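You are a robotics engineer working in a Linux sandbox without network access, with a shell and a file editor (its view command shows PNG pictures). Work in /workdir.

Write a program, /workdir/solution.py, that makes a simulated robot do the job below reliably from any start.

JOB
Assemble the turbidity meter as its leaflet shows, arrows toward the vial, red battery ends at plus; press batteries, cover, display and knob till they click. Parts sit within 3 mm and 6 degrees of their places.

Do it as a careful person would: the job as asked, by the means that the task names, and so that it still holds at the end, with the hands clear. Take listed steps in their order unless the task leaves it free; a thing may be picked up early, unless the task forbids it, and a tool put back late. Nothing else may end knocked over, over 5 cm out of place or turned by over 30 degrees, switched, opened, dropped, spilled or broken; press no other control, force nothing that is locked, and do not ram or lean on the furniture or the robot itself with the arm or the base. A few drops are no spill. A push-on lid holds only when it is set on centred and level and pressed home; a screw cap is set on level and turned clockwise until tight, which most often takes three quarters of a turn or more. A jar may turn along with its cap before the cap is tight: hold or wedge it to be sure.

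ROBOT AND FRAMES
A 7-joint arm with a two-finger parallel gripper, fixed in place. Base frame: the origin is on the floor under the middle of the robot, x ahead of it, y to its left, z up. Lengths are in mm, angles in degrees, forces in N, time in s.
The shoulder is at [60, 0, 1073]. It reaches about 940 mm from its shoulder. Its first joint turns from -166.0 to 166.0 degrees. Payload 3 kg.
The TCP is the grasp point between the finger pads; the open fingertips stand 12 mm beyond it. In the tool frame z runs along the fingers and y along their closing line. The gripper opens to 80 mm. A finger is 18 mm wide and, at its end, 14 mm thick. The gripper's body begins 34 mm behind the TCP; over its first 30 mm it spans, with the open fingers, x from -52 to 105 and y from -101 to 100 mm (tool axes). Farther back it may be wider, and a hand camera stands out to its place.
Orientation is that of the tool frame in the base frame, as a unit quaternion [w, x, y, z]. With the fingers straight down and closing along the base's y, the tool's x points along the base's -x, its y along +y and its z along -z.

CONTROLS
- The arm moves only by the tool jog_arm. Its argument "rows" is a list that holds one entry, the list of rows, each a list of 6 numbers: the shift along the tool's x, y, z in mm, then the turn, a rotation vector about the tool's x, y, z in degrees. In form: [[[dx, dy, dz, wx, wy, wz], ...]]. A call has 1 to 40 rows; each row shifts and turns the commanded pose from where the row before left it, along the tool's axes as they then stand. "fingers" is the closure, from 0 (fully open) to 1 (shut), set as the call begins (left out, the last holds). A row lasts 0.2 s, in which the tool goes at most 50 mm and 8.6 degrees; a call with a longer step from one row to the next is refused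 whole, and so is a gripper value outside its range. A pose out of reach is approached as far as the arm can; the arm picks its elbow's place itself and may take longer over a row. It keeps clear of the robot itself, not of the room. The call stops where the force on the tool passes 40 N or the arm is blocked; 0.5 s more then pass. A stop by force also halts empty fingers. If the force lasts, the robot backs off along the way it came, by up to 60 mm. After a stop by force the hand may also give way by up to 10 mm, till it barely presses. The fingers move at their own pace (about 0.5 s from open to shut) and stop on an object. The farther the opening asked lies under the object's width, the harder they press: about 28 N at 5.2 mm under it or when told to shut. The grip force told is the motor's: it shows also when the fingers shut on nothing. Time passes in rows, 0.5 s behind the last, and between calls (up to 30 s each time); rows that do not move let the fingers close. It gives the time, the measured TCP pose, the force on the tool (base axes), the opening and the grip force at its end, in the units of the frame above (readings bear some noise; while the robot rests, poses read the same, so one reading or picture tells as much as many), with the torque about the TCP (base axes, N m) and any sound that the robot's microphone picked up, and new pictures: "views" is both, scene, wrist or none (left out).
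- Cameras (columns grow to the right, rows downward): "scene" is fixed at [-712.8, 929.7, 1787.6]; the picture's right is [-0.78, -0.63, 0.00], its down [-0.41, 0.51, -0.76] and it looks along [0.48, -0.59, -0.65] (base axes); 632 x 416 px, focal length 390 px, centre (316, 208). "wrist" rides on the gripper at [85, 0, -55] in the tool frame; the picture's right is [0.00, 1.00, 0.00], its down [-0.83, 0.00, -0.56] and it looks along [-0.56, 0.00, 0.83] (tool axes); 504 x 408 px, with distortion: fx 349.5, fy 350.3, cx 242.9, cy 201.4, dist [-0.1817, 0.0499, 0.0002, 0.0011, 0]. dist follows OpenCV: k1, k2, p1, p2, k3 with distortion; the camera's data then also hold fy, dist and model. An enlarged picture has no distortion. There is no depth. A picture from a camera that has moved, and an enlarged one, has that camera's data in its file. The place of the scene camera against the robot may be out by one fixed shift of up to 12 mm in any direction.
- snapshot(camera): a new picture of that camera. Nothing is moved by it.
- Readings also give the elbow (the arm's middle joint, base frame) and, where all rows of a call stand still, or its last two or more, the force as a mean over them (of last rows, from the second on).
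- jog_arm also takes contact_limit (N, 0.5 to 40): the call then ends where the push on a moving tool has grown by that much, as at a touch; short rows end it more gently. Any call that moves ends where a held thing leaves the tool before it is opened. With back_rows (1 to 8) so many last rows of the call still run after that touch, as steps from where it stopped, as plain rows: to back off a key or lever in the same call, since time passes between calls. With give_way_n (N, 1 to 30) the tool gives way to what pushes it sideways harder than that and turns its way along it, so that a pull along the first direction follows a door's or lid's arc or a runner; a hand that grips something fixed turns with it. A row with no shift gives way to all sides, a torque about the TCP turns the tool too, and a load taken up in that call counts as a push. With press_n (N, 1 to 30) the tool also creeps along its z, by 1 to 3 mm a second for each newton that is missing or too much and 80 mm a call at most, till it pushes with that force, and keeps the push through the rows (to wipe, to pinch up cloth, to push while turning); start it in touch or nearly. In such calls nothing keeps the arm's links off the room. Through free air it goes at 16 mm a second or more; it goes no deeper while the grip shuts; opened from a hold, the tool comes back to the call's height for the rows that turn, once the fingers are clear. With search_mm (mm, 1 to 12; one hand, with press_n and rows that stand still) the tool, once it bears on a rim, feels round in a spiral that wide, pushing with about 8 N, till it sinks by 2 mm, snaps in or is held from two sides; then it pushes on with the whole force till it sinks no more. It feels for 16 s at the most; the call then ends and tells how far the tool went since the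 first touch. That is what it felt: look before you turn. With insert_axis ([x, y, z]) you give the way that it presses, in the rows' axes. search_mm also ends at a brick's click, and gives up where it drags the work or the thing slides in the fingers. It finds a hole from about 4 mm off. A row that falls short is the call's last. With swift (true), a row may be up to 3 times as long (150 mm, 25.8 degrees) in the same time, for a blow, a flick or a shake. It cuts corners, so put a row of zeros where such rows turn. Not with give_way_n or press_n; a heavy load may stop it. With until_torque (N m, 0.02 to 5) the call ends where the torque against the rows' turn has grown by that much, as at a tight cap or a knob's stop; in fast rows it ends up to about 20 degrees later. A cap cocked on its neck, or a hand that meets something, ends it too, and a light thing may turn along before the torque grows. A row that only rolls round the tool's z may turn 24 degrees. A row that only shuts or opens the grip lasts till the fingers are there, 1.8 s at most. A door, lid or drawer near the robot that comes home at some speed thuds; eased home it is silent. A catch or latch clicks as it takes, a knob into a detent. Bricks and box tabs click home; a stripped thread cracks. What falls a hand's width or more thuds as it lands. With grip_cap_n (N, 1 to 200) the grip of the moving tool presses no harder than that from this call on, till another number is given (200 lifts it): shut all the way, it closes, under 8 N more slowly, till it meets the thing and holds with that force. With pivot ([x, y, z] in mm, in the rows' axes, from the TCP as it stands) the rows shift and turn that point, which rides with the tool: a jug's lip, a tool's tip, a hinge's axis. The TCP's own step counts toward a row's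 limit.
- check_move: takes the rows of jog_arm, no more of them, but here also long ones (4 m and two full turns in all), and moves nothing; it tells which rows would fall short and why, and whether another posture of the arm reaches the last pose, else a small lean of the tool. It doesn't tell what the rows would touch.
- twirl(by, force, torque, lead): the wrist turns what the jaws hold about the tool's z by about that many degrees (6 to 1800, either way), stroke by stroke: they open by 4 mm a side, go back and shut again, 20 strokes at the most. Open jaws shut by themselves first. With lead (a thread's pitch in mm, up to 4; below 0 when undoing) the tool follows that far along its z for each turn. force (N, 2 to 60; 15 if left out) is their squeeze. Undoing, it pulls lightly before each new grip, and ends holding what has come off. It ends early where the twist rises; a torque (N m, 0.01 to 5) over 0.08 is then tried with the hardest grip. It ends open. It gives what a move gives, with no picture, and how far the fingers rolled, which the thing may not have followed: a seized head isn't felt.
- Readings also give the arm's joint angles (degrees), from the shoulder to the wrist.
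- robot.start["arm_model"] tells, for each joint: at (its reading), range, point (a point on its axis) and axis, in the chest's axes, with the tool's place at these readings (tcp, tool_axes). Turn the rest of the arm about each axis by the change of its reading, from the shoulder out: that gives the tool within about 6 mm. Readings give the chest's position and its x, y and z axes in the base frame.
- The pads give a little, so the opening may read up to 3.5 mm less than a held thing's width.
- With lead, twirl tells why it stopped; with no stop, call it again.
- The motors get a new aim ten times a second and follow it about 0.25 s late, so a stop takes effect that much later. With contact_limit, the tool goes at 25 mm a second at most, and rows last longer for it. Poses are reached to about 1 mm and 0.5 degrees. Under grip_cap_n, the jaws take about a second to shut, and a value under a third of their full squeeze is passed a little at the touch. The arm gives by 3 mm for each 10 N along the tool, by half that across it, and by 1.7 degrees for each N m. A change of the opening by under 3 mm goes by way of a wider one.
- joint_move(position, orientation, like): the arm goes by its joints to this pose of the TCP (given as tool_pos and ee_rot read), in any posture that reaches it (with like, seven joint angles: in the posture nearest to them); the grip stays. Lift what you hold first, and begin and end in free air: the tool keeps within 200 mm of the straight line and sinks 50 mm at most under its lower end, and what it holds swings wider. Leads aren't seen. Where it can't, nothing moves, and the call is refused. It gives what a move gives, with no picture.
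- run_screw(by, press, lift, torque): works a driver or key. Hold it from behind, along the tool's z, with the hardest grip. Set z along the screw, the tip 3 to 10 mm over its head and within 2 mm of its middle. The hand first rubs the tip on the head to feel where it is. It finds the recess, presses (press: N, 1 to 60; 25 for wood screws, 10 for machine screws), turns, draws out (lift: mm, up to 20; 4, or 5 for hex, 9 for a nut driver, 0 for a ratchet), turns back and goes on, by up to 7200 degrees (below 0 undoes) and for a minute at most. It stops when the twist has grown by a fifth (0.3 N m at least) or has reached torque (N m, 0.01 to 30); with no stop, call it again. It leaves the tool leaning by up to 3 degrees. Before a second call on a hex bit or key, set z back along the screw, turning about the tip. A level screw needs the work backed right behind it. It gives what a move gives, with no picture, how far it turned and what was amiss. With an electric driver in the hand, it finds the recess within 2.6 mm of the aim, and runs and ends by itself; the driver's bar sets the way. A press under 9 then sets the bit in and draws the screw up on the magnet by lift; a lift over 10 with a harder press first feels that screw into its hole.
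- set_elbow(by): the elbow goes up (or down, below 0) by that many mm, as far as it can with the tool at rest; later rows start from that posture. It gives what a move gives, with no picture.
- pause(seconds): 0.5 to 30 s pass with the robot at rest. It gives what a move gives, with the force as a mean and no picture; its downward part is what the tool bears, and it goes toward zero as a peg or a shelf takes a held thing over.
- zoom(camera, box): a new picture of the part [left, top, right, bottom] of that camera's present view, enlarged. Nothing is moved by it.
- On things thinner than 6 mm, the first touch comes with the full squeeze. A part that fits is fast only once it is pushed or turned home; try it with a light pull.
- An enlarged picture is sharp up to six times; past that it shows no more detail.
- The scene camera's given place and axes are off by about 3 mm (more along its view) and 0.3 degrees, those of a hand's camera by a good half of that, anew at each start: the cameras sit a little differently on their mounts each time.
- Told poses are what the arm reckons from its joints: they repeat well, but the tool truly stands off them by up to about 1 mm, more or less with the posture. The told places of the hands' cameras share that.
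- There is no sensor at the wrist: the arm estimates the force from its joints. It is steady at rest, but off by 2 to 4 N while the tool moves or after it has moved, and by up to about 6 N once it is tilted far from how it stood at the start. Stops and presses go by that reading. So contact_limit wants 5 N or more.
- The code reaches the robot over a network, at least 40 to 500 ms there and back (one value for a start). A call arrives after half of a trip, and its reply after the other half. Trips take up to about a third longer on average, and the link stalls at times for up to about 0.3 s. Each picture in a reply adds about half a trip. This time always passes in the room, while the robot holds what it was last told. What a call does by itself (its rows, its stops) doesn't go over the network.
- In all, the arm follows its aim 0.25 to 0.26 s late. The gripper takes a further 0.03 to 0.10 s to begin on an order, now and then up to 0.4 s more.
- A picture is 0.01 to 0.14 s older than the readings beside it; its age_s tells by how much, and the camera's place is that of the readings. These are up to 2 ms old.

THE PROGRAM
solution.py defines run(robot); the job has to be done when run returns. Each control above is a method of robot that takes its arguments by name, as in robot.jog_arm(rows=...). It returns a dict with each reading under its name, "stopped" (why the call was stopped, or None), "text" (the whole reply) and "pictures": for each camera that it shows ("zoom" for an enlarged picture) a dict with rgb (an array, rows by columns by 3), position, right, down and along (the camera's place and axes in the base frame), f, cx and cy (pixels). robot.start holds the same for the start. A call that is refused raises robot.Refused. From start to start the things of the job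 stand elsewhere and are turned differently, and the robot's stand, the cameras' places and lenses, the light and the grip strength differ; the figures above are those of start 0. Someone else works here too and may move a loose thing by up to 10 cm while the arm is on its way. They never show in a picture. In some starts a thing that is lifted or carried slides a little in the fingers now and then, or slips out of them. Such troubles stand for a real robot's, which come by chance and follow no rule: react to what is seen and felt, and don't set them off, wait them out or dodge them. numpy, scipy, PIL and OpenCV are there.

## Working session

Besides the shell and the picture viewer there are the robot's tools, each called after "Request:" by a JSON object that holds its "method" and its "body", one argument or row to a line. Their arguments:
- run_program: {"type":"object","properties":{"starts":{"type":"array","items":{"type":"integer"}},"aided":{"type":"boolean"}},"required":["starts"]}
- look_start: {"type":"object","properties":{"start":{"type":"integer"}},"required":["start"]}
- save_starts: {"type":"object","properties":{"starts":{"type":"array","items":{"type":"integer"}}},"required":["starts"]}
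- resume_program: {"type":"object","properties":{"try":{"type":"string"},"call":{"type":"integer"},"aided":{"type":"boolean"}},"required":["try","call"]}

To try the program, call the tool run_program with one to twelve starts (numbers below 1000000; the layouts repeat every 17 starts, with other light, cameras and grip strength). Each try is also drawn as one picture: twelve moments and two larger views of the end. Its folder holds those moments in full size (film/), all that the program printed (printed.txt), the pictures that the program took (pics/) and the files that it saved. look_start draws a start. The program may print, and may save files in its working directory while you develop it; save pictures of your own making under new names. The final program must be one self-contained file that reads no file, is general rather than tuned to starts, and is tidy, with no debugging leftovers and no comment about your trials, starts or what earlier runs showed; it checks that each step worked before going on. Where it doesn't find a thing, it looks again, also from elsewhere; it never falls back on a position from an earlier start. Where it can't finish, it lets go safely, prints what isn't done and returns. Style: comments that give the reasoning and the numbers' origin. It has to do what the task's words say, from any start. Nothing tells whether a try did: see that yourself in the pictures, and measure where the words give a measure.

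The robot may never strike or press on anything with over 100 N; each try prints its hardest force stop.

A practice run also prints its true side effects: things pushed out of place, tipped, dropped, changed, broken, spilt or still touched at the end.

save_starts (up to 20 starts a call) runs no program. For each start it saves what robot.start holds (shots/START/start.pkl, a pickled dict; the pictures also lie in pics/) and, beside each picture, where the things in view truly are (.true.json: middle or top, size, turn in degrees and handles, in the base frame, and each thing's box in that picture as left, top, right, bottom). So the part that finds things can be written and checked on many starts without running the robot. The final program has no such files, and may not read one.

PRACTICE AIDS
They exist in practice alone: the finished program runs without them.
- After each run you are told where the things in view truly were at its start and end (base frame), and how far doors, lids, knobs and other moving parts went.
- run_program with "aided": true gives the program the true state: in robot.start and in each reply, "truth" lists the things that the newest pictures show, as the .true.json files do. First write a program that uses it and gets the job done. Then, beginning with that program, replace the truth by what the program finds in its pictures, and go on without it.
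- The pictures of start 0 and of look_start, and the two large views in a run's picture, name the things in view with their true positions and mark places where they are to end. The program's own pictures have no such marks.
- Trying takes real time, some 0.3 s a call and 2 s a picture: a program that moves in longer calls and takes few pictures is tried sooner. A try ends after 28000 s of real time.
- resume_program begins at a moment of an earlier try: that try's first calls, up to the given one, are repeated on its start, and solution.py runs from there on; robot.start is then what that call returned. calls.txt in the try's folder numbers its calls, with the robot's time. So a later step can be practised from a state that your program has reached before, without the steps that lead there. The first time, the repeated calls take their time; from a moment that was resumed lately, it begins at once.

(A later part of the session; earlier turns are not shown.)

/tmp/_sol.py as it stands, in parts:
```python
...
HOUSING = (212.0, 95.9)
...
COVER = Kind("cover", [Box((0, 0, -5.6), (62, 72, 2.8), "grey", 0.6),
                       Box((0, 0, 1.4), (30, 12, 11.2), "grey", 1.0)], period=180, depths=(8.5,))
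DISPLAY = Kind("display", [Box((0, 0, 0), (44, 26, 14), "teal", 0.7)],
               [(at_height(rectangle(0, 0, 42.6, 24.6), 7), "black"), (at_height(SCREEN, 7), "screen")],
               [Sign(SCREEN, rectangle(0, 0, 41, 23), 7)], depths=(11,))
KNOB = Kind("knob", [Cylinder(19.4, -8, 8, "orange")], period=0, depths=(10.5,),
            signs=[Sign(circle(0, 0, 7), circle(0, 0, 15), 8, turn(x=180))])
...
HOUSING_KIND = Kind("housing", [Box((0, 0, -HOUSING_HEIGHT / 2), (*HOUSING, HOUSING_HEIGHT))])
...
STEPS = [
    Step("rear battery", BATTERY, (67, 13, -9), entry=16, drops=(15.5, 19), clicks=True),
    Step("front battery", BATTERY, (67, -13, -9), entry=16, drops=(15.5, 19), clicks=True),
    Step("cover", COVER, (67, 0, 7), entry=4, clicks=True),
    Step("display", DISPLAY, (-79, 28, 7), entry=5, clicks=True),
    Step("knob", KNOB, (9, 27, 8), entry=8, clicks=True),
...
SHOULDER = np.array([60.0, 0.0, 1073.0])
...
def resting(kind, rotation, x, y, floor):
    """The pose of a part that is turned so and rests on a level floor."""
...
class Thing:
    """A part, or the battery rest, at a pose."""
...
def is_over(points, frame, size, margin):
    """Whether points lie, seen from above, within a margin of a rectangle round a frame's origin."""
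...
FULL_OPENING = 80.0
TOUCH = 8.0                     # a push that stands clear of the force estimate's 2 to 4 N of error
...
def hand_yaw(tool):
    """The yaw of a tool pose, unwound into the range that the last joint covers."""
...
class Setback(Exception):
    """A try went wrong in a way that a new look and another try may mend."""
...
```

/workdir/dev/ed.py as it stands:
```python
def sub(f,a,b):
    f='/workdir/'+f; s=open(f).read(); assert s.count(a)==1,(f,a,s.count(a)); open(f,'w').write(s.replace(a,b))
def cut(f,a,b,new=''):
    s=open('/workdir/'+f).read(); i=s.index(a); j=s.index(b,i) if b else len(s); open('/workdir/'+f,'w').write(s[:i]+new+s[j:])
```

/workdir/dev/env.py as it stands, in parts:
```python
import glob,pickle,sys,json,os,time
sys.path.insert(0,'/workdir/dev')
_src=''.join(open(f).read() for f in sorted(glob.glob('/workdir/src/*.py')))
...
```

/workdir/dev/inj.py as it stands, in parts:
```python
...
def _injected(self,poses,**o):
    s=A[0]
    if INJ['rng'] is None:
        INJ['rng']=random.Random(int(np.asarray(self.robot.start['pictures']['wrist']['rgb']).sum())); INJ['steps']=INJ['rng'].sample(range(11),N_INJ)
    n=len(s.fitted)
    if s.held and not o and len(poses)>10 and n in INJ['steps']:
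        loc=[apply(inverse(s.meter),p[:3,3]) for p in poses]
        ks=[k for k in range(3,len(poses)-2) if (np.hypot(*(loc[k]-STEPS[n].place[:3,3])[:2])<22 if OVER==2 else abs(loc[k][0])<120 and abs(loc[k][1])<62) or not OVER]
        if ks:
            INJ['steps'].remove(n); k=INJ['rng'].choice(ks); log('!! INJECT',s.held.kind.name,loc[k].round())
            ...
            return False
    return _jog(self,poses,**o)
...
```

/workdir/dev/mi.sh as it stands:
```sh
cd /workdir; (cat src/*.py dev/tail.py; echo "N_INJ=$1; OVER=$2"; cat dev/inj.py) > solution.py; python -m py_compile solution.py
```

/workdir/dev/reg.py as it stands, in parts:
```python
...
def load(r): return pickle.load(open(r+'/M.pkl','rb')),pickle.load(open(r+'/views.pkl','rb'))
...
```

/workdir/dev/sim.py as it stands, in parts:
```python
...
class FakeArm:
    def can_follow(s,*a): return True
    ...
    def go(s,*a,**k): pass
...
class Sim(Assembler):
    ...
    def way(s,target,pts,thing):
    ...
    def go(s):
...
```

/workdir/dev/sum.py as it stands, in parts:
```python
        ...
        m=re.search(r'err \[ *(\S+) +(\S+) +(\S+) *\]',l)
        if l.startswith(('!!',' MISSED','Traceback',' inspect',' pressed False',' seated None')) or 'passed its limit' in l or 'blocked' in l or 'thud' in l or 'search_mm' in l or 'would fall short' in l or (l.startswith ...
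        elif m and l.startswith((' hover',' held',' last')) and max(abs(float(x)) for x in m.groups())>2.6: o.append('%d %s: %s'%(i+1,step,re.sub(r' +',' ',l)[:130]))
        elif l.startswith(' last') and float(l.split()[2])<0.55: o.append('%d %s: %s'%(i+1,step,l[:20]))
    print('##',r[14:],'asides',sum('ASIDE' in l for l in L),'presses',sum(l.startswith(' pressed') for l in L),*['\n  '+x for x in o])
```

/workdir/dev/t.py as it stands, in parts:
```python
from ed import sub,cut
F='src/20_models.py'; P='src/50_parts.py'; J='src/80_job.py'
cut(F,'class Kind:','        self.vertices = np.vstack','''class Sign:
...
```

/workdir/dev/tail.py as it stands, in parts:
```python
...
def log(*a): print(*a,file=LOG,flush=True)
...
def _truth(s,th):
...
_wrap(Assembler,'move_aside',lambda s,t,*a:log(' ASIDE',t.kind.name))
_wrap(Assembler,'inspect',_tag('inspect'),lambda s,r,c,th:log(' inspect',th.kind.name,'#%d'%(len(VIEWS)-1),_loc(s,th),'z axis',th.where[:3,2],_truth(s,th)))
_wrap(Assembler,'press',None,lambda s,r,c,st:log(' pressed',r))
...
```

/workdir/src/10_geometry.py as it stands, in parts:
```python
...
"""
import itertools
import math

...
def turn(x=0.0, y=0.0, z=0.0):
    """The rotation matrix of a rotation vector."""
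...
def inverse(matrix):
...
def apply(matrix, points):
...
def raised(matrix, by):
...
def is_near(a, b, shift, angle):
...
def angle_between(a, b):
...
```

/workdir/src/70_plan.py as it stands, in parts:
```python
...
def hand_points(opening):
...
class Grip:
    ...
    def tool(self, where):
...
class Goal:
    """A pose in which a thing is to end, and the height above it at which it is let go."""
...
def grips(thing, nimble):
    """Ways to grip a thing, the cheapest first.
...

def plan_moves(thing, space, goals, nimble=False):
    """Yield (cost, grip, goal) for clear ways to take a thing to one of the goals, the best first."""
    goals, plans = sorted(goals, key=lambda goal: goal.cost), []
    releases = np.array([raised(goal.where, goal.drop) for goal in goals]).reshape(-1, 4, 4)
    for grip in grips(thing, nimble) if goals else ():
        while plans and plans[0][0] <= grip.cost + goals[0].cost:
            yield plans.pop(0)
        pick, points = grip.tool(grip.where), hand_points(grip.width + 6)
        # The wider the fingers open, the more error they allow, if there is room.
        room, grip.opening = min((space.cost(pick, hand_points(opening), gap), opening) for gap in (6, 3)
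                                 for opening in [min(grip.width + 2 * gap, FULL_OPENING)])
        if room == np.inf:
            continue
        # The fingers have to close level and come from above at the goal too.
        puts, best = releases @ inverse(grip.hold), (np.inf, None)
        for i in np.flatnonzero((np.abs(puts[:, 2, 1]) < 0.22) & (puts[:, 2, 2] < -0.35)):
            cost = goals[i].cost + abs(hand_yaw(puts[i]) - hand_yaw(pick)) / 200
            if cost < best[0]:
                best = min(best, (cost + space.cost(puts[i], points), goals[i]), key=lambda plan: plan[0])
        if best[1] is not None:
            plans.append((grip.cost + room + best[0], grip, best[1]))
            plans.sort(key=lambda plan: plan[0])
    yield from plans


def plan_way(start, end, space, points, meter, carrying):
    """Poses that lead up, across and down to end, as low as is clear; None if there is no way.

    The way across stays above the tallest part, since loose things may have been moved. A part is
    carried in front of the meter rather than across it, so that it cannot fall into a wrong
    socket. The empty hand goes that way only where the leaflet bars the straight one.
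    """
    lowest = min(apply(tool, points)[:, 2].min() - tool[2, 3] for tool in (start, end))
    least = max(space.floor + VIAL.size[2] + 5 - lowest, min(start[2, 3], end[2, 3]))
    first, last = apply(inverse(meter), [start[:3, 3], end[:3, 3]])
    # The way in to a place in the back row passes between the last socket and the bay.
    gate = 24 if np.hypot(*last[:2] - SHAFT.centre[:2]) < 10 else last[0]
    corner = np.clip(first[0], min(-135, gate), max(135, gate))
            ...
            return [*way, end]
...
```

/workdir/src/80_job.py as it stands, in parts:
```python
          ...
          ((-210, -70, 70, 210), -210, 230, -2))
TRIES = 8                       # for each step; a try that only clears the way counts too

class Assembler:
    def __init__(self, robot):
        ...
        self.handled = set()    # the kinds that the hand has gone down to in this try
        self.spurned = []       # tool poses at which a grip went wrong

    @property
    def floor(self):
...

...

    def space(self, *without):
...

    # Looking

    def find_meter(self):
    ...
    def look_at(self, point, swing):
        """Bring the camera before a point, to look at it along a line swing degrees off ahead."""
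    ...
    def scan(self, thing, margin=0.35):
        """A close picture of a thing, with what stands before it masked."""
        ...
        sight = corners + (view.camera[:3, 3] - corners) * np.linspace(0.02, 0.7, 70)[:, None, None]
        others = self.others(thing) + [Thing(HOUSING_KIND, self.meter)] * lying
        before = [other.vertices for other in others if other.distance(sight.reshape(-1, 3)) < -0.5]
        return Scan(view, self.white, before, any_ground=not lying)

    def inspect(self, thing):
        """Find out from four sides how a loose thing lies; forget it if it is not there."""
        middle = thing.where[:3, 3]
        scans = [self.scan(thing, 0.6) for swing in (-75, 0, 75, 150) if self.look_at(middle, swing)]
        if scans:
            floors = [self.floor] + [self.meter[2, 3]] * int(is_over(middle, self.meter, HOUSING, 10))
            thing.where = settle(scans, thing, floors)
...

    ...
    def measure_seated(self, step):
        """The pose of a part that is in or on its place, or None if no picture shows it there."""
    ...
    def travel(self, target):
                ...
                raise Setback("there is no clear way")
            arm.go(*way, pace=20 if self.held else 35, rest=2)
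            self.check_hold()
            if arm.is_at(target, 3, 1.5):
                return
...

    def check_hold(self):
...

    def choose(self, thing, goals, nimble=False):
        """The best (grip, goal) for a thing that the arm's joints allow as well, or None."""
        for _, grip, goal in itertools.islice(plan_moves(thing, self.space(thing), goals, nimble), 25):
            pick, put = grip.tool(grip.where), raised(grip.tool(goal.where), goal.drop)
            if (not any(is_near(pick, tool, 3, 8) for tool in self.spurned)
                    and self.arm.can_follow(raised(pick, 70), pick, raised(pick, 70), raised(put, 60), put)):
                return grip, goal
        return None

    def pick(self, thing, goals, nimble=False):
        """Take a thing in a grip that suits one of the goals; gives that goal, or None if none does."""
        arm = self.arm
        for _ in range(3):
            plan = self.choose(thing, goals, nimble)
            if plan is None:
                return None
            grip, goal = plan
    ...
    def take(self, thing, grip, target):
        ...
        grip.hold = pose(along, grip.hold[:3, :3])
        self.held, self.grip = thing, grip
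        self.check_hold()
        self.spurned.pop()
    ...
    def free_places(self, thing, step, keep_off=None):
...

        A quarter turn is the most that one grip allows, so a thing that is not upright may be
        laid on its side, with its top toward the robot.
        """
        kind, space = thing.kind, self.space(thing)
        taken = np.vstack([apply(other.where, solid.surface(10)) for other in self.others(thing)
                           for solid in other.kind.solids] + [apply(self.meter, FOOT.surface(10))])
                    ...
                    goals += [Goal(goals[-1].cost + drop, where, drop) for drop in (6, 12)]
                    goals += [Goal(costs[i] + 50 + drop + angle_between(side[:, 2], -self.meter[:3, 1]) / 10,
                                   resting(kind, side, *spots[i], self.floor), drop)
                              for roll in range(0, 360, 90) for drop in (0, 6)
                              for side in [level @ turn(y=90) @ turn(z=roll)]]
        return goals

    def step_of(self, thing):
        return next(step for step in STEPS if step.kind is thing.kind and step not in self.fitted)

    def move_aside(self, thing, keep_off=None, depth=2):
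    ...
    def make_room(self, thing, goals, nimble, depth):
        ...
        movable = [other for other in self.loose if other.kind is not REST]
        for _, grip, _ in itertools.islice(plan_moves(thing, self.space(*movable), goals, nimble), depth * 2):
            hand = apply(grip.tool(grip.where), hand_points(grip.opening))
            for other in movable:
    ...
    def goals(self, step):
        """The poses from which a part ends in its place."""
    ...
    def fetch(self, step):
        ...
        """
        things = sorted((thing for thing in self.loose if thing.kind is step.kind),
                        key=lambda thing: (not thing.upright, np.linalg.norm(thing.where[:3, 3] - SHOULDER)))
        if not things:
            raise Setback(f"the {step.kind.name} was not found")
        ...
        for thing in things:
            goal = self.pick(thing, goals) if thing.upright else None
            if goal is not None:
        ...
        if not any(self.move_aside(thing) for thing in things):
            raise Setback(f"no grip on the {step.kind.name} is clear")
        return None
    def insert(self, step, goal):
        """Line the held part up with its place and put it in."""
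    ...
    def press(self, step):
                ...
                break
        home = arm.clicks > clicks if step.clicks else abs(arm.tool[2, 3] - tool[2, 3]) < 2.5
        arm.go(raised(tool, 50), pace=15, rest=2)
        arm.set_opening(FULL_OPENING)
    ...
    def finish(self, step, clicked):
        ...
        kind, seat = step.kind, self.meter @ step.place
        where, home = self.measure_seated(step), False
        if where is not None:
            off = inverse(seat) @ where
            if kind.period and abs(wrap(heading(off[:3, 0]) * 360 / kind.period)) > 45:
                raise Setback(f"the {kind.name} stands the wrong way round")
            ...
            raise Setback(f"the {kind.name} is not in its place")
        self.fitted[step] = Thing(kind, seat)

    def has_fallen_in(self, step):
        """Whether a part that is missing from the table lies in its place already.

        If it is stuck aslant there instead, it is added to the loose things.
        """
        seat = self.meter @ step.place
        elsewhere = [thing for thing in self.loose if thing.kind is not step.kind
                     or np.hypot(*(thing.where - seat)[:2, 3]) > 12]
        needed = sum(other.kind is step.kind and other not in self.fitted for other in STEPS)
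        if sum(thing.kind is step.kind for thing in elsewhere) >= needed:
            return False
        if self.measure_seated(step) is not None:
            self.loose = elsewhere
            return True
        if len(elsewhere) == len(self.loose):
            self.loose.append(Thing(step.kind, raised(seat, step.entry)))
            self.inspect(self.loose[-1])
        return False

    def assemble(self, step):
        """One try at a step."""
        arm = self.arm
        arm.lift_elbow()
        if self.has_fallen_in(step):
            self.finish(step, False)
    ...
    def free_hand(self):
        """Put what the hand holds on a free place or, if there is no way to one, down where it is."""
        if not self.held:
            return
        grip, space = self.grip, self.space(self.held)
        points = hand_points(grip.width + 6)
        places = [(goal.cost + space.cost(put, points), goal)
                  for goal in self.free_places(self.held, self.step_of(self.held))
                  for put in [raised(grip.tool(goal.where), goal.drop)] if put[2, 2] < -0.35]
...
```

```bash
cd /workdir/dev; cat > /tmp/e.py <<'E'
import sys; sys.path.insert(0,'/workdir/dev')
from ed import *
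P='src/70_plan.py'; J='src/80_job.py'
sub('src/10_geometry.py','import itertools\n','import heapq\nimport itertools\n')
cut(P,'def plan_moves(','def plan_way(','''def plan_moves(thing, space, goals, nimble=False):
    """Yield (cost, grip, goal) for clear ways to take a thing to one of the goals, the best first.

    Testing the room is slow, so a plan is tested only when it is the cheapest one left.
    """
    releases = np.array([raised(goal.where, goal.drop) for goal in goals]).reshape(-1, 4, 4)
    queue, order = [], itertools.count()

    def offer(cost, grip, goal=None, clear=False):
        if cost < np.inf:
            heapq.heappush(queue, (cost, next(order), grip, goal, clear))

    least = min((goal.cost for goal in goals), default=np.inf)
    for grip in grips(thing, nimble):
        offer(grip.cost + least, grip)
    while queue:
        cost, _, grip, goal, clear = heapq.heappop(queue)
        if clear:
            yield cost, grip, goal
        elif goal is not None:
            put = raised(grip.tool(goal.where), goal.drop)
            offer(cost + space.cost(put, hand_points(grip.width + 6)), grip, goal, True)
        else:
            pick, puts = grip.tool(grip.where), releases @ inverse(grip.hold)
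            # The wider the fingers open, the more error they allow, if there is room.
            room, grip.opening = min((space.cost(pick, hand_points(opening), gap), opening) for gap in (6, 3)
                                     for opening in [min(grip.width + 2 * gap, FULL_OPENING)])
            # The fingers have to close level and come from above at the goal too.
            for i in np.flatnonzero((np.abs(puts[:, 2, 1]) < 0.22) & (puts[:, 2, 2] < -0.35) & (room < np.inf)):
                offer(grip.cost + room + goals[i].cost + abs(hand_yaw(puts[i]) - hand_yaw(pick)) / 200,
                      grip, goals[i])


''')
sub(P,'''    least = max(space.floor''','''    least = max(space.floor''')
sub(P,'''    # The way in to a place in the back row passes between the last socket and the bay.
''','''    # The knob would fit into the socket in front of its shaft, so it goes in between that and the bay.
''')
cut(J,'    def choose(','    def pick(','''    def choose(self, thing, goals, nimble=False):
        """The best (grip, goal) for a thing that the arm's joints allow as well, or None."""
        refused = []
        for _, grip, goal in itertools.islice(plan_moves(thing, self.space(thing), goals, nimble), 2000):
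            pick, put = grip.tool(grip.where), raised(grip.tool(goal.where), goal.drop)
            if (any(is_near(pick, tool, 3, 8) for tool in self.spurned)
                    or any(is_near(pick, a, 20, 3) and is_near(put, b, 40, 12) for a, b in refused)):
                continue
            if self.arm.can_follow(raised(pick, 70), pick, raised(pick, 70), raised(put, 60), put):
                return grip, goal
            refused.append((pick, put))
            if len(refused) == 80:
                break
        return None

''')
sub(J,'''        others = self.others(thing) + [Thing(HOUSING_KIND, self.meter)] * lying
''','''        on_table = lying and not self.is_on_housing(thing)
        others = self.others(thing) + [Thing(HOUSING_KIND, self.meter)] * on_table
''')
sub(J,'''    # Looking
''','''    def is_on_housing(self, thing, margin=0):
        return bool(is_over(thing.where[:3, 3], self.meter, HOUSING, margin))

    # Looking
''')
sub(J,'''        middle = thing.where[:3, 3]
        scans = [self.scan(thing, 0.6) for swing in (-75, 0, 75, 150) if self.look_at(middle, swing)]
''','''        scans = [self.scan(thing, 0.6) for swing in (-75, 0, 75, 150) if self.look_at(thing.where[:3, 3], swing)]
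''')
sub(J,"[self.meter[2, 3]] * int(is_over(middle, self.meter, HOUSING, 10))","[self.meter[2, 3]] * self.is_on_housing(thing, 10)")
cut(J,'    def has_fallen_in(','    def assemble(','''    def has_fallen_in(self, step):
        """Whether a part that is missing from the table lies in its place and only wants pressing.

        If it is stuck there instead, it is added to the loose things.
        """
        kind, seat = step.kind, self.meter @ step.place
        alike = [thing for thing in self.loose if thing.kind is kind]
        near = [thing for thing in alike if np.hypot(*(thing.where - seat)[:2, 3]) < 12]
        if len(alike) - len(near) >= sum(other.kind is kind and other not in self.fitted for other in STEPS):
            return False
        self.loose = [thing for thing in self.loose if thing not in near]
        where = self.measure_seated(step)
        if where is not None and not self.stuck:
            return True
        if where is not None:
            self.loose.append(Thing(kind, where))
        elif near:
            self.loose += near
        else:
            self.loose.append(Thing(kind, raised(seat, step.entry)))
            self.inspect(self.loose[-1])
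        return False

''')
sub(J,'''        self.spurned = []       # tool poses at which a grip went wrong
''','''        self.spurned = []       # tool poses at which a grip went wrong
        self.stuck = False      # the part last let go at its place has to be taken up again
''')
sub(J,'''        where, home = self.measure_seated(step), False
        if where is not None:
''','''        where, home = self.measure_seated(step), False
        self.stuck = where is not None
        if where is not None:
''')
sub(J,'''        self.fitted[step] = Thing(kind, seat)
''','''        self.fitted[step], self.stuck = Thing(kind, seat), False
''')
sub(J,'''        self.held, self.grip = thing, grip
''','''        self.held, self.grip, self.stuck = thing, grip, False
''')
sub(J,'''            arm.go(*way, pace=20 if self.held else 35, rest=2)
            self.check_hold()
''','''            if not self.held:
                arm.go(*way, rest=2)
            elif arm.go(*way[:-1], pace=20, rest=0):
                arm.go(target, pace=10, rest=2, contact_limit=TOUCH)
            self.check_hold()
''')
cut(J,'        things = sorted((thing for thing in self.loose if thing.kind is step.kind),','        if not things:','''        # What has fallen on the housing comes first, since it may lie in the way.
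        things = ([thing for thing in self.loose if self.is_on_housing(thing)][:1]
                  or sorted((thing for thing in self.loose if thing.kind is step.kind),
                            key=lambda thing: (not thing.upright, np.linalg.norm(thing.where[:3, 3] - SHOULDER))))
''')
sub(J,"goal = self.pick(thing, goals) if thing.upright else None","goal = self.pick(thing, goals) if thing.upright and thing.kind is step.kind else None")
sub(J,'''raise Setback(f"no grip on the {step.kind.name} is clear")''','''raise Setback(f"no grip on the {things[0].kind.name} is clear")''')
cut(J,'''        A quarter turn is the most that one grip allows''','''        kind, space = thing.kind, self.space(thing)''','''        A quarter turn is the most that one grip allows, so a thing that is not upright may be
        laid on its side, with its top toward the robot. Where the hand has no room to lean, a
        thing may also stay upside down for now.
        """
''')
cut(J,'''                    goals += [Goal(costs[i] + 50 + drop''','''    def step_of''','''                    goals += [Goal(costs[i] + 50 + drop + angle_between(side[:, 2], -self.meter[:3, 1]) / 10,
                                   resting(kind, side, *spots[i], self.floor), drop)
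                              for roll in range(0, 360, 90) for drop in (0, 6)
                              for side in [level @ turn(y=90) @ turn(z=roll)]]
                    goals.append(Goal(costs[i] + 100, resting(kind, level @ turn(x=180), *spots[i], self.floor)))
        # A move that leaves the thing as it lies gains nothing.
        return [goal for goal in goals if thing is self.held or not is_near(goal.where, thing.where, 30, 20)]

''')
cut(J,'        for _, grip, _ in itertools.islice(plan_moves(thing, self.space(*movable)','            hand = apply(','''        plans = itertools.islice(plan_moves(thing, self.space(*movable), goals, nimble), 100 * depth)
        for grip in list(dict.fromkeys(grip for _, grip, _ in plans))[:2 * depth]:
''')
sub(J,'TRIES = 8  ','TRIES = 12 ')
E
python /tmp/e.py; export OMP_NUM_THREADS=1; timeout 550 python sim.py | cut -c1-250
```

```text
0 12 2s disp[-249   43] lean 12>12 roll 0 off -2 d0
1 12 2s sens[-128   16] lean 24>24 roll 0 off 9 d0
2 12 3s disp[-209    6] lean 11>11 roll -11 off 0 d0 lamp[121 -28] lean 0>0 roll 0 off 0 d0
3 12 8s sens[-126  -63] lean 0>0 roll 0 off 0 d0 knob[-116   10] lean 11>11 roll -11 off 4 d0
4 12 2s cove[223  16] lean 24>24 roll 0 off -5 d0 lens[-298   39] lean 12>12 roll 0 off -4 d0
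5 12 2s batt[241  30] lean 24>24 roll 0 off 4 d0 disp[-278   67] lean 24>24 roll 0 off -4 d0
6 12 5s disp[179 -44] lean 0>0 roll 0 off 0 d0 knob[125   8] lean 16>16 roll 11 off -3 d0 sens[-286  -22] lean 12>12 roll 0 off -4 d0
7 12 6s hood[271 126] lean 24>24 roll 0 off 7 d0 knob[216 147] lean 55>55 roll 0 off -10 d0
8 12 1s
9 12 1s
10 12 2s batt[245  51] lean 24>24 roll 0 off -4 d0
11 12 3s disp[-202  -48] lean 0>0 roll 0 off 0 d0 lens[-283   80] lean 24>24 roll 0 off 8 d0
12 12 1s
13 12 2s lamp[-252   66] lean 12>12 roll 0 off 4 d0
14 12 2s disp[-245 -105] lean 0>0 roll 0 off 0 d0 lens[-276   87] lean 36>36 roll 0 off -8 d0
15 12 1s
16 12 6s batt[210 -99] lean 24>24 roll 0 off -8 d0 disp[-216  -40] lean 0>0 roll 0 off 0 d0 knob[130  32] lean 26>26 roll -11 off -9 d0 sens[-257  135] lean 55>55 roll 0 off -15 d0
```

```bash
cd /workdir; python - <<'E'
import glob,re
for f in sorted(glob.glob('runs/02[01]*/log.txt')):
    step=''; o=[]
    for l in open(f):
        if l.startswith('====='): step=l[6:].strip()
        if l.startswith('calibrated'): z0=float(re.findall(r'[\d.]+',l.split(']')[0])[-1])
        m=re.search(r"'contact_limit': (15|25)\} \S+ \[.*?, .*?, (.*?)\] \[.*?, .*?, (.*?)\]",l)
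        if m: o.append('%s %s z%.1f F%s %s'%(step[:5],m[1],float(m[2])-z0,m[3],'snap' if 'snap' in l else '-'))
    print(f[5:17],o)
E
```

```text
020_start120 ['rear  15 z10.6 F3.1 snap', 'front 15 z10.5 F3.5 snap']
020_start121 ['rear  15 z10.2 F0.9 snap', 'front 15 z10.1 F0.4 snap']
020_start122 ['rear  15 z10.4 F0.9 snap', 'front 15 z10.5 F3.0 snap']
020_start123 ['rear  15 z10.6 F2.9 snap', 'front 15 z10.6 F2.3 snap']
020_start124 ['rear  15 z10.6 F0.5 snap', 'front 15 z10.3 F0.7 snap']
020_start125 ['rear  15 z10.6 F2.1 snap', 'front 15 z10.7 F1.7 snap']
021_start126 ['rear  15 z10.4 F1.9 snap', 'front 15 z10.6 F3.0 snap']
021_start127 ['rear  15 z10.6 F1.3 snap', 'front 15 z10.5 F1.2 snap']
021_start128 ['rear  15 z10.0 F2.2 snap', 'front 15 z9.8 F0.9 snap']
021_start129 ['rear  15 z10.0 F1.5 snap', 'front 15 z10.2 F2.3 snap']
021_start130 ['rear  15 z10.6 F1.9 snap', 'front 15 z10.8 F0.8 snap']
021_start131 ['rear  15 z10.5 F3.0 snap', 'front 15 z10.5 F2.5 snap']
```

```bash
cd /workdir/dev; cat > /tmp/e.py <<'E'
import sys; sys.path.insert(0,'/workdir/dev')
from ed import *
J='src/80_job.py'
sub(J,'''        home = arm.clicks > clicks if step.clicks else abs(arm.tool[2, 3] - tool[2, 3]) < 2.5
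''','''        # Cover, display and knob stand as high before their click as after it; the others do not.
        home = arm.clicks > clicks or (step.kind not in (COVER, DISPLAY, KNOB)
                                       and abs(arm.tool[2, 3] - tool[2, 3]) < 2.5)
''')
sub('dev/inj.py','len(poses)>10','len(poses)>8')
sub('dev/inj.py','range(3,len(poses)-2)','range(3,len(poses)-1)')
sub('dev/sum.py',"or 'would fall short' in l ","")
sub('dev/sum.py',"'presses',","'refusals',sum('would fall short' in l for l in L),'presses',")
sub('dev/tail.py',"log(' inspect',th.kind.name,","log(' inspect',th.kind.name,")
sub('dev/tail.py',"th.where[:3,2],_truth(s,th)))","th.where[:3,2],_truth(s,th),'' if th in s.loose else 'REJECTED'))")
E
python /tmp/e.py; cd ..; sh dev/mi.sh 6 2
```

```text
(no output)
```

Request:
{"method": "run_program", "body": {
  "starts": [126,127,128,129,130,131],
  "aided": true
}}

```text
start 126: the program ran to its end; ended at 2371 s after 922 calls; force stops 0; side effects: none; picture: runs/022_start126/film.png
truly, at the start (base frame, mm): lamp block middle [342.0, 582.0, 758.0], turned 175.0 degrees; sensor block middle [247.0, 571.0, 758.0], turned 155.0 degrees; sensor block middle [253.0, 693.0, 758.0], turned -161.0 degrees; lens block middle [327.0, 486.0, 758.0], turned -124.0 degrees; sealed sample vial middle [587.0, 390.0, 769.0], turned -163.0 degrees; light hood middle [786.0, 415.0, 762.0], turned -89.0 degrees; green battery middle [629.0, 233.0, 747.0], turned 3.0 degrees; green battery middle [540.0, 271.0, 747.0], turned -157.0 degrees; battery cover middle [497.0, 370.0, 747.0], turned 64.0 degrees; display module middle [404.0, 463.0, 747.0], turned 8.0 degrees; zero knob middle [762.0, 468.0, 748.0], turned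 -155.0 degrees; battery rest middle [617.0, 312.0, 743.0], turned -55.0 degrees
truly, at the end (base frame, mm): lamp block middle [342.0, 582.0, 758.0], turned 175.0 degrees; sensor block middle [247.0, 571.0, 758.0], turned 155.0 degrees; sensor block middle [253.0, 693.0, 758.0], turned -161.0 degrees; lens block middle [327.0, 486.0, 758.0], turned -124.0 degrees; sealed sample vial middle [587.0, 390.0, 769.0], turned -163.0 degrees; light hood middle [786.0, 415.0, 762.0], turned -89.0 degrees; green battery middle [548.0, 468.0, 764.0], turned -45.0 degrees; battery cover middle [497.0, 370.0, 747.0], turned 64.0 degrees; display module middle [404.0, 463.0, 747.0], turned 8.0 degrees; leaflet middle [595.0, 665.0, 873.0], turned -46.0 degrees; battery rest middle [617.0, 312.0, 743.0], turned -55.0 degrees
rear battery: the battery is not in the fingers; looking again.
rear battery: no grip on the battery is clear; looking again.
rear battery: no grip on the battery is clear; looking again.
rear battery: no grip on the battery is clear; looking again.
rear battery: no grip on the battery is clear; looking again.
rear battery: no grip on the battery is clear; looking again.
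rear battery: no grip on the battery is clear; looking again.
rear battery: no grip on the battery is clear; looking again.
rear battery: no grip on the battery is clear; looking again.
rear battery: no grip on the battery is clear; looking again.
rear battery: no grip on the battery is clear; looking again.
rear battery: no grip on the battery is clear; looking again.
Not done: rear battery, front battery, cover, display, knob, lens, lamp, side sensor, through sensor, vial, hood, because no grip on the battery is clear.

start 127: the program ran to its end; ended at 2649 s after 1315 calls; force stops 0; side effects: tm hood on the floor; picture: runs/022_start127/film.png
truly, at the start (base frame, mm): lamp block middle [439.0, 432.0, 758.0], turned 154.0 degrees; sensor block middle [241.0, 647.0, 758.0], turned 145.0 degrees; sensor block middle [312.0, 568.0, 758.0], turned 140.0 degrees; lens block middle [252.0, 563.0, 758.0], turned -22.0 degrees; sealed sample vial middle [619.0, 453.0, 769.0], turned -20.0 degrees; light hood middle [760.0, 368.0, 762.0], turned -14.0 degrees; green battery middle [694.0, 339.0, 747.0], turned 98.0 degrees; green battery middle [547.0, 306.0, 747.0], turned -60.0 degrees; battery cover middle [494.0, 380.0, 747.0], turned 22.0 degrees; display module middle [336.0, 485.0, 747.0], turned 91.0 degrees; battery rest middle [614.0, 282.0, 743.0], turned -45.0 degrees
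truly, at the end (base frame, mm): lamp block middle [428.0, 569.0, 766.0], turned -45.0 degrees; sensor block middle [490.0, 506.0, 766.0], turned 135.0 degrees; sensor block middle [491.0, 559.0, 766.0], turned -135.0 degrees; lens block middle [446.0, 552.0, 766.0], turned -44.0 degrees; sealed sample vial middle [464.0, 533.0, 774.0], turned -22.0 degrees; battery cover middle [548.0, 469.0, 773.0], turned -45.0 degrees; display module middle [465.0, 592.0, 773.0], turned -45.0 degrees; zero knob middle [526.0, 529.0, 774.0], turned 173.0 degrees; leaflet middle [622.0, 645.0, 873.0], turned -45.0 degrees; battery rest middle [614.0, 282.0, 743.0], turned -45.0 degrees
cover: the cover is not in the fingers; looking again.
display: the display is not in the fingers; looking again.
lens: the lens block is not in the fingers; looking again.
side sensor: the sensor block is not in the fingers; looking again.
vial: the vial is not in the fingers; looking again.
hood: the hood is not in the fingers; looking again.
hood: the hood was not found; looking again.
hood: the hood was not found; looking again.
hood: the hood was not found; looking again.
hood: the hood was not found; looking again.
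hood: the hood was not found; looking again.
hood: the hood was not found; looking again.
hood: the hood was not found; looking again.
hood: the hood was not found; looking again.
hood: the hood was not found; looking again.
hood: the hood was not found; looking again.
hood: the hood was not found; looking again.
Not done: hood, because the hood was not found.

start 128: the program ran to its end; ended at 1945 s after 915 calls; force stops 0; side effects: none; picture: runs/022_start128/film.png
truly, at the start (base frame, mm): lamp block middle [307.0, 483.0, 758.0], turned 156.0 degrees; sensor block middle [329.0, 621.0, 758.0], turned 10.0 degrees; sensor block middle [291.0, 584.0, 758.0], turned -112.0 degrees; lens block middle [262.0, 459.0, 758.0], turned -15.0 degrees; sealed sample vial middle [586.0, 316.0, 769.0], turned -35.0 degrees; light hood middle [685.0, 186.0, 762.0], turned 149.0 degrees; green battery middle [537.0, 119.0, 747.0], turned 22.0 degrees; green battery middle [565.0, 264.0, 747.0], turned 142.0 degrees; battery cover middle [723.0, 270.0, 747.0], turned 71.0 degrees; display module middle [465.0, 238.0, 747.0], turned -89.0 degrees; zero knob middle [346.0, 402.0, 748.0], turned 87.0 degrees; battery rest middle [579.0, 176.0, 743.0], turned -45.0 degrees
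truly, at the end (base frame, mm): lamp block middle [307.0, 483.0, 758.0], turned 156.0 degrees; sensor block middle [329.0, 621.0, 758.0], turned 10.0 degrees; sensor block middle [291.0, 584.0, 758.0], turned -112.0 degrees; lens block middle [262.0, 459.0, 758.0], turned -15.0 degrees; sealed sample vial middle [586.0, 316.0, 769.0], turned -35.0 degrees; light hood middle [685.0, 186.0, 762.0], turned 149.0 degrees; green battery middle [504.0, 354.0, 764.0], turned -48.0 degrees; green battery middle [565.0, 264.0, 747.0], turned 142.0 degrees; battery cover middle [723.0, 270.0, 747.0], turned 71.0 degrees; display module middle [465.0, 238.0, 747.0], turned -89.0 degrees; zero knob middle [346.0, 402.0, 748.0], turned 87.0 degrees; leaflet middle [590.0, 534.0, 873.0], turned -45.0 degrees; battery rest middle [579.0, 176.0, 743.0], turned -45.0 degrees
rear battery: the battery is not in the fingers; looking again.
rear battery: no grip on the battery is clear; looking again.
rear battery: no grip on the battery is clear; looking again.
rear battery: no grip on the battery is clear; looking again.
rear battery: no grip on the battery is clear; looking again.
rear battery: no grip on the battery is clear; looking again.
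rear battery: no grip on the battery is clear; looking again.
rear battery: no grip on the battery is clear; looking again.
rear battery: no grip on the battery is clear; looking again.
rear battery: no grip on the battery is clear; looking again.
rear battery: no grip on the battery is clear; looking again.
rear battery: no grip on the battery is clear; looking again.
Not done: rear battery, front battery, cover, display, knob, lens, lamp, side sensor, through sensor, vial, hood, because no grip on the battery is clear.

start 129: the program ran to its end; ended at 1207 s after 642 calls; force stops 0; side effects: none; picture: runs/022_start129/film.png
truly, at the start (base frame, mm): lamp block middle [338.0, 538.0, 758.0], turned 66.0 degrees; sensor block middle [358.0, 371.0, 758.0], turned -132.0 degrees; sensor block middle [437.0, 494.0, 758.0], turned -56.0 degrees; lens block middle [372.0, 688.0, 758.0], turned 165.0 degrees; sealed sample vial middle [697.0, 292.0, 769.0], turned -51.0 degrees; light hood middle [444.0, 310.0, 762.0], turned -168.0 degrees; green battery middle [666.0, 93.0, 747.0], turned -1.0 degrees; green battery middle [749.0, 274.0, 747.0], turned 42.0 degrees; battery cover middle [572.0, 228.0, 747.0], turned -157.0 degrees; display module middle [355.0, 484.0, 747.0], turned 21.0 degrees; zero knob middle [275.0, 506.0, 748.0], turned -53.0 degrees; leaflet middle [661.0, 534.0, 873.0], turned -45.0 degrees; battery rest middle [650.0, 176.0, 743.0], turned -45.0 degrees
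truly, at the end (base frame, mm): lamp block middle [463.0, 463.0, 766.0], turned -45.0 degrees; sensor block middle [526.0, 452.0, 766.0], turned -135.0 degrees; sensor block middle [526.0, 400.0, 766.0], turned 136.0 degrees; lens block middle [481.0, 446.0, 766.0], turned 135.0 degrees; light hood middle [499.0, 427.0, 788.0], turned -170.0 degrees; battery cover middle [583.0, 363.0, 773.0], turned 135.0 degrees; display module middle [500.0, 486.0, 773.0], turned -45.0 degrees; zero knob middle [561.0, 423.0, 774.0], turned -51.0 degrees; leaflet middle [661.0, 534.0, 873.0], turned -45.0 degrees; battery rest middle [650.0, 176.0, 743.0], turned -45.0 degrees
rear battery: the battery is not in the fingers; looking again.
front battery: the battery is not where it was; looking again.
display: the display is not in the fingers; looking again.
knob: the knob is not in the fingers; looking again.
lens: the lens block is not in the fingers; looking again.
side sensor: the sensor block is not in the fingers; looking again.
through sensor: the sensor block is not in the fingers; looking again.
through sensor: the sensor block is not in its place; looking again.
The meter is assembled.

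start 130: the program ran to its end; ended at 1901 s after 806 calls; force stops 0; side effects: none; picture: runs/022_start130/film.png
truly, at the start (base frame, mm): lamp block middle [372.0, 656.0, 758.0], turned -126.0 degrees; sensor block middle [439.0, 405.0, 758.0], turned -41.0 degrees; sensor block middle [373.0, 580.0, 758.0], turned 140.0 degrees; sealed sample vial middle [608.0, 409.0, 769.0], turned 91.0 degrees; light hood middle [365.0, 436.0, 762.0], turned -44.0 degrees; green battery middle [557.0, 237.0, 747.0], turned 168.0 degrees; green battery middle [697.0, 274.0, 747.0], turned 33.0 degrees; battery cover middle [540.0, 364.0, 747.0], turned 117.0 degrees; display module middle [325.0, 624.0, 747.0], turned 9.0 degrees; battery rest middle [614.0, 283.0, 743.0], turned -56.0 degrees; leaflet middle [611.0, 626.0, 873.0], turned -47.0 degrees
truly, at the end (base frame, mm): lamp block middle [372.0, 656.0, 758.0], turned -126.0 degrees; sensor block middle [439.0, 405.0, 758.0], turned -41.0 degrees; sensor block middle [373.0, 580.0, 758.0], turned 140.0 degrees; sealed sample vial middle [608.0, 409.0, 769.0], turned 91.0 degrees; light hood middle [365.0, 436.0, 762.0], turned -44.0 degrees; green battery middle [557.0, 478.0, 757.0], turned -45.0 degrees; green battery middle [540.0, 465.0, 765.0], turned -60.0 degrees; battery cover middle [540.0, 364.0, 747.0], turned 117.0 degrees; display module middle [325.0, 624.0, 747.0], turned 9.0 degrees; zero knob middle [196.0, 625.0, 748.0], turned 38.0 degrees; leaflet middle [611.0, 626.0, 873.0], turned -47.0 degrees; battery rest middle [614.0, 283.0, 743.0], turned -56.0 degrees
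front battery: the battery is not in the fingers; looking again.
front battery: no grip on the battery is clear; looking again.
front battery: no grip on the battery is clear; looking again.
front battery: no grip on the battery is clear; looking again.
front battery: no grip on the battery is clear; looking again.
front battery: no grip on the battery is clear; looking again.
front battery: no grip on the battery is clear; looking again.
front battery: no grip on the battery is clear; looking again.
front battery: no grip on the battery is clear; looking again.
front battery: no grip on the battery is clear; looking again.
front battery: no grip on the battery is clear; looking again.
front battery: no grip on the battery is clear; looking again.
Not done: front battery, cover, display, knob, lens, lamp, side sensor, through sensor, vial, hood, because no grip on the battery is clear.

start 131: the program ran to its end; ended at 2030 s after 909 calls; force stops 0; side effects: none; picture: runs/022_start131/film.png
truly, at the start (base frame, mm): lamp block middle [426.0, 385.0, 758.0], turned 167.0 degrees; sensor block middle [331.0, 472.0, 758.0], turned -128.0 degrees; sensor block middle [310.0, 416.0, 758.0], turned -62.0 degrees; lens block middle [265.0, 471.0, 758.0], turned 87.0 degrees; sealed sample vial middle [595.0, 400.0, 769.0], turned -22.0 degrees; light hood middle [490.0, 239.0, 762.0], turned -113.0 degrees; green battery middle [592.0, 249.0, 753.0], turned 72.0 degrees; green battery middle [643.0, 210.0, 747.0], turned -111.0 degrees; battery cover middle [530.0, 330.0, 747.0], turned -64.0 degrees; display module middle [315.0, 742.0, 747.0], turned 134.0 degrees; battery rest middle [579.0, 247.0, 743.0], turned -45.0 degrees
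truly, at the end (base frame, mm): lamp block middle [426.0, 385.0, 758.0], turned 167.0 degrees; sensor block middle [331.0, 472.0, 758.0], turned -128.0 degrees; sensor block middle [310.0, 416.0, 758.0], turned -62.0 degrees; lens block middle [265.0, 471.0, 758.0], turned 87.0 degrees; sealed sample vial middle [595.0, 400.0, 769.0], turned -22.0 degrees; light hood middle [490.0, 239.0, 762.0], turned -113.0 degrees; green battery middle [506.0, 427.0, 764.0], turned -4.0 degrees; battery cover middle [530.0, 330.0, 747.0], turned -64.0 degrees; display module middle [315.0, 742.0, 747.0], turned 134.0 degrees; leaflet middle [612.0, 579.0, 873.0], turned -44.0 degrees; battery rest middle [579.0, 247.0, 743.0], turned -45.0 degrees
rear battery: the battery is not in the fingers; looking again.
rear battery: no grip on the battery is clear; looking again.
rear battery: no grip on the battery is clear; looking again.
rear battery: no grip on the battery is clear; looking again.
rear battery: no grip on the battery is clear; looking again.
rear battery: no grip on the battery is clear; looking again.
rear battery: no grip on the battery is clear; looking again.
rear battery: no grip on the battery is clear; looking again.
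rear battery: no grip on the battery is clear; looking again.
rear battery: no grip on the battery is clear; looking again.
rear battery: no grip on the battery is clear; looking again.
rear battery: no grip on the battery is clear; looking again.
Not done: rear battery, front battery, cover, display, knob, lens, lamp, side sensor, through sensor, vial, hood, because no grip on the battery is clear.
```

```bash
cd /workdir; for r in 126 128 130 131; do python dev/sum.py 022_start$r | cut -c1-190 | head -8; done; python dev/sum.py 022_start127 022_start129 | cut -c1-180 | grep -v 'not in the fingers' | head -60; python - <<'E'
import pickle,cv2,numpy as np
o=[]
for r in (126,130,131):
    vs=pickle.load(open('/workdir/runs/022_start%d/views.pkl'%r,'rb'))
    idx=[i for i,(t,d) in enumerate(vs) if t.startswith('inspect batt')][:8]
    L=open('/workdir/runs/022_start%d/log.txt'%r).read().split('\n')
    n=[int(l.split('#')[1].split()[0]) for l in L if l.startswith(' inspect batt') and abs(int(l.split('[')[1].split(',')[0])-67)<25][0]
    o.append(np.hstack([cv2.resize(vs[i][1]['rgb'][::-1,::-1,::-1],(400,324),interpolation=cv2.INTER_AREA) for i in range(n-3,n+1)]))
cv2.imwrite('/workdir/dev/v.png',np.vstack(o))
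E
```

```text
## 022_start126 asides 11 refusals 0 presses 0 
  35 rear battery: !! INJECT battery [67. -2. 51.] 
  39 rear battery: !! SETBACK in assemble the battery is not in the fingers 
  60 rear battery:  inspect battery #38 [290, -110, -19] z axis [0. 0. 1.] err [-1. -0.19 -0.31] yaw -0 tilt 18  
  62 rear battery:  MISSED [('green battery', [67.0, -1.0, -2.0], 26)] 
  72 rear battery:  inspect battery #46 [67, 0, -2] z axis [-0.13 -0.15 0.98] err [ 0.44 0.43 -0.06] yaw 0 tilt 26  
  75 rear battery: !! SETBACK in assemble no grip on the battery is clear 
  96 rear battery:  inspect battery #64 [290, -110, -19] z axis [0. 0. 1.] err [-1.03 -0.18 -0.32] yaw 0 tilt 18  
## 022_start128 asides 11 refusals 0 presses 0 
  30 rear battery: !! INJECT battery [67. -5. 51.] 
  34 rear battery: !! SETBACK in assemble the battery is not in the fingers 
  55 rear battery:  inspect battery #33 [175, -33, -19] z axis [-0. 0. 1.] err [ 1.74 -1.19 0.72] yaw 0 tilt 9  
  57 rear battery:  MISSED [('green battery', [66.0, -13.0, -3.0], 47)] 
  68 rear battery:  inspect battery #41 [66, -13, -2] z axis [0.03 0.26 0.96] err [0.31 0.27 0.28] yaw 0 tilt 47  
  71 rear battery: !! SETBACK in assemble no grip on the battery is clear 
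  92 rear battery:  inspect battery #59 [175, -33, -19] z axis [-0. 0. 1.] err [ 1.72 -1.15 0.7 ] yaw 0 tilt 9  
## 022_start130 asides 11 refusals 0 presses 1 
  60 front battery: !! INJECT battery [ 67. -29. 51.] 
  64 front battery: !! SETBACK in assemble the battery is not in the fingers 
  82 front battery:  MISSED [('green battery', [64.0, -9.0, -1.0], 158)] 
  93 front battery:  inspect battery #43 [63, -8, -1] z axis [-0.09 -0.43 0.9 ] err [0.48 0.76 0.08] yaw 0 tilt 158  
  96 front battery: !! SETBACK in assemble no grip on the battery is clear 
  114 front battery:  MISSED [('green battery', [64.0, -9.0, -1.0], 158)] 
  125 front battery:  inspect battery #65 [63, -8, -1] z axis [ 0.22 -0.25 0.94] err [ 0.54 0.76 -0.12] yaw 0 tilt 158  
## 022_start131 asides 11 refusals 0 presses 0 
  30 rear battery: !! INJECT battery [67. -2. 51.] 
  34 rear battery: !! SETBACK in assemble the battery is not in the fingers 
  55 rear battery:  inspect battery #33 [316, -65, -19] z axis [0. 0. 1.] err [ 0.02 0.07 -0.88] yaw 0 tilt 9  
  57 rear battery:  MISSED [('green battery', [66.0, -9.0, -1.0], 72)] 
  67 rear battery:  inspect battery #41 [66, -10, -1] z axis [0.01 0.07 1. ] err [-1.12 -0.72 -0.18] yaw -0 tilt 72  
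  70 rear battery: !! SETBACK in assemble no grip on the battery is clear 
  91 rear battery:  inspect battery #59 [316, -65, -19] z axis [0. 0. 1.] err [-0.13 0.03 -0.88] yaw 0 tilt 9  
## 022_start127 asides 5 refusals 0 presses 3 
  90 cover: !! INJECT cover [ 67. -12. 54.] 
  106 cover:  inspect cover #37 [66, -12, 7] z axis [ 0. -0. 1.] err [ 0.11 -0.65 -0.69] yaw -180 tilt 0  
  147 display: !! INJECT display [-79. 20. 52.] 
  163 display:  inspect display #59 [-82, -13, 7] z axis [-0. 0. -1.] err [ 0.23 -0.1 -0.73] yaw -180 tilt 180  
  232 display:  252 r3 {'press_n': 20, 'search_mm': 3.5} 506.8 [464.8, 591. ... opped in row 3: it sank and bears again, or is held from two sides; the commanded pose is now the me
  273 lens: !! INJECT lens block [-64. -30. 71.] 
  289 lens:  inspect lens block #92 [-79, -12, 6] z axis [ 0.11 0.99 -0. ] err [-0.4 0. -0.77] yaw 17 tilt 90  
  392 side sensor: !! INJECT sensor block [-37. 3. 71.] 
  408 side sensor:  inspect sensor block #124 [-276, -92, -8] z axis [-0. 0. 1.] err [-0.09 -0.63 -0.71] yaw -1 tilt 0  
  413 side sensor:  inspect sensor block #128 [-24, -18, 11] z axis [-0.01 -1. 0. ] err [ 0.19 -0.52 -0.73] yaw -126 tilt 90  
  496 vial: !! INJECT vial [-37. -30. 87.] 
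  512 vial:  inspect vial #156 [-38, -33, 29] z axis [0. 0. 1.] err [-0.01 -0.49 -0.78] yaw 0 tilt 0  
  555 hood: !! INJECT hood [-36. -31. 89.] 
  558 hood:  577 r3 {'fingers': 1.0} 1138.8 [464.5, 531.5, 854.6] [1.4,  ... 3 {'fingers': 1.0} 1138.8 [464.5, 531.5, 854.6] [1.4, 0.4, -0.1] 0.0 [62, 36, -11, 99, 9, 44, -42] hear
  577 hood:  MISSED [('light hood', [-1097.0, -449.0, -747.0], 90)] 
  588 hood:  inspect hood #187 [-43, 18, 5] z axis [-0.68 -0.69 -0.25] err [1075.16 -416.54 752.03] yaw 0 tilt 90 REJECTED 
  589 hood: !! SETBACK in assemble the hood was not found 
  607 hood:  MISSED [('light hood', [-1097.0, -449.0, -747.0], 90)] 
  618 hood:  inspect hood #209 [-38, 12, 18] z axis [-0.67 -0.74 0. ] err [1074.04 -423.67 764.72] yaw 0 tilt 90 REJECTED 
  619 hood: !! SETBACK in assemble the hood was not found 
  637 hood:  MISSED [('light hood', [-1097.0, -449.0, -747.0], 90)] 
  648 hood:  inspect hood #231 [-37, -14, 62] z axis [0. 0. 1.] err [1056.33 -443.07 809.21] yaw 0 tilt 90 REJECTED 
  649 hood: !! SETBACK in assemble the hood was not found 
  667 hood:  MISSED [('light hood', [-1097.0, -449.0, -747.0], 90)] 
  678 hood:  inspect hood #253 [-45, 13, -2] z axis [0.62 0.71 0.33] err [1070.67 -418.42 744.8 ] yaw 0 tilt 90 REJECTED 
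  679 hood: !! SETBACK in assemble the hood was not found 
  697 hood:  MISSED [('light hood', [-1097.0, -449.0, -747.0], 90)] 
  708 hood:  inspect hood #275 [-44, 14, -1] z axis [0.62 0.73 0.3 ] err [1071.31 -418.15 746.04] yaw 0 tilt 90 REJECTED 
  709 hood: !! SETBACK in assemble the hood was not found 
  727 hood:  MISSED [('light hood', [-1097.0, -449.0, -747.0], 90)] 
  738 hood:  inspect hood #297 [-45, 9, -6] z axis [0.62 0.68 0.4 ] err [1067.78 -421.01 741.02] yaw 0 tilt 90 REJECTED 
  739 hood: !! SETBACK in assemble the hood was not found 
  757 hood:  MISSED [('light hood', [-1097.0, -449.0, -747.0], 90)] 
  768 hood:  inspect hood #319 [-44, 14, -1] z axis [0.62 0.73 0.28] err [1071.24 -417.86 745.94] yaw 0 tilt 90 REJECTED 
  769 hood: !! SETBACK in assemble the hood was not found 
  787 hood:  MISSED [('light hood', [-1097.0, -449.0, -747.0], 90)] 
  798 hood:  inspect hood #341 [-22, 2, -8] z axis [-0.99 0.12 -0. ] err [1078.35 -442.71 738.71] yaw 0 tilt 90 REJECTED 
  799 hood: !! SETBACK in assemble the hood was not found 
  817 hood:  MISSED [('light hood', [-1097.0, -449.0, -747.0], 90)] 
  828 hood:  inspect hood #363 [-38, 12, 18] z axis [-0.68 -0.73 0. ] err [1074.41 -423.4 764.71] yaw 0 tilt 90 REJECTED 
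  829 hood: !! SETBACK in assemble the hood was not found 
  847 hood:  MISSED [('light hood', [-1097.0, -449.0, -747.0], 90)] 
  858 hood:  inspect hood #385 [-46, 7, -8] z axis [-0.5 -0.87 -0. ] err [1064.72 -421.7 738.72] yaw 0 tilt 90 REJECTED 
  859 hood: !! SETBACK in assemble the hood was not found 
  877 hood:  MISSED [('light hood', [-1097.0, -449.0, -747.0], 90)] 
  888 hood:  inspect hood #407 [-39, 12, 18] z axis [-0.67 -0.75 0. ] err [1074.03 -423.35 764.72] yaw 0 tilt 90 REJECTED 
  889 hood: !! SETBACK in assemble the hood was not found
## 022_start129 asides 2 refusals 0 presses 4 
  31 rear battery: !! INJECT battery [67. -5. 51.] 
  56 rear battery:  inspect battery #33 [247, 54, -19] z axis [-0. -0. 1.] err [-0.55 -0.8 0.02] yaw -0 tilt 9  
  58 rear battery:  MISSED [('green battery', [67.0, 4.0, -2.0], 63)] 
  79 front battery: !! SETBACK in measure_loose the battery is not where it was 
  91 front battery:  inspect battery #46 [294, -29, -19] z axis [0. 0. 1.] err [-0.85 -0.81 0.01] yaw -1 tilt 18  
  159 display: !! INJECT display [-79. 11. 52.] 
  175 display:  inspect display #70 [-79, 10, 7] z axis [0. 0. 1.] err [ 0.12 0.39 -0.03] yaw -0 tilt 0  
  233 knob: !! INJECT knob [11. 10. 55.] 
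  249 knob:  inspect knob #92 [10, 12, 8] z axis [-0. -0. 1.] err [ 0.36 0.21 -0.1 ] yaw 0 tilt 0  
  285 lens: !! INJECT lens block [-64. -30. 76.] 
  301 lens:  inspect lens block #110 [-64, -34, 18] z axis [ 0. -0. 1.] err [ 0.08 -0.39 -0.1 ] yaw 0 tilt 0  
```

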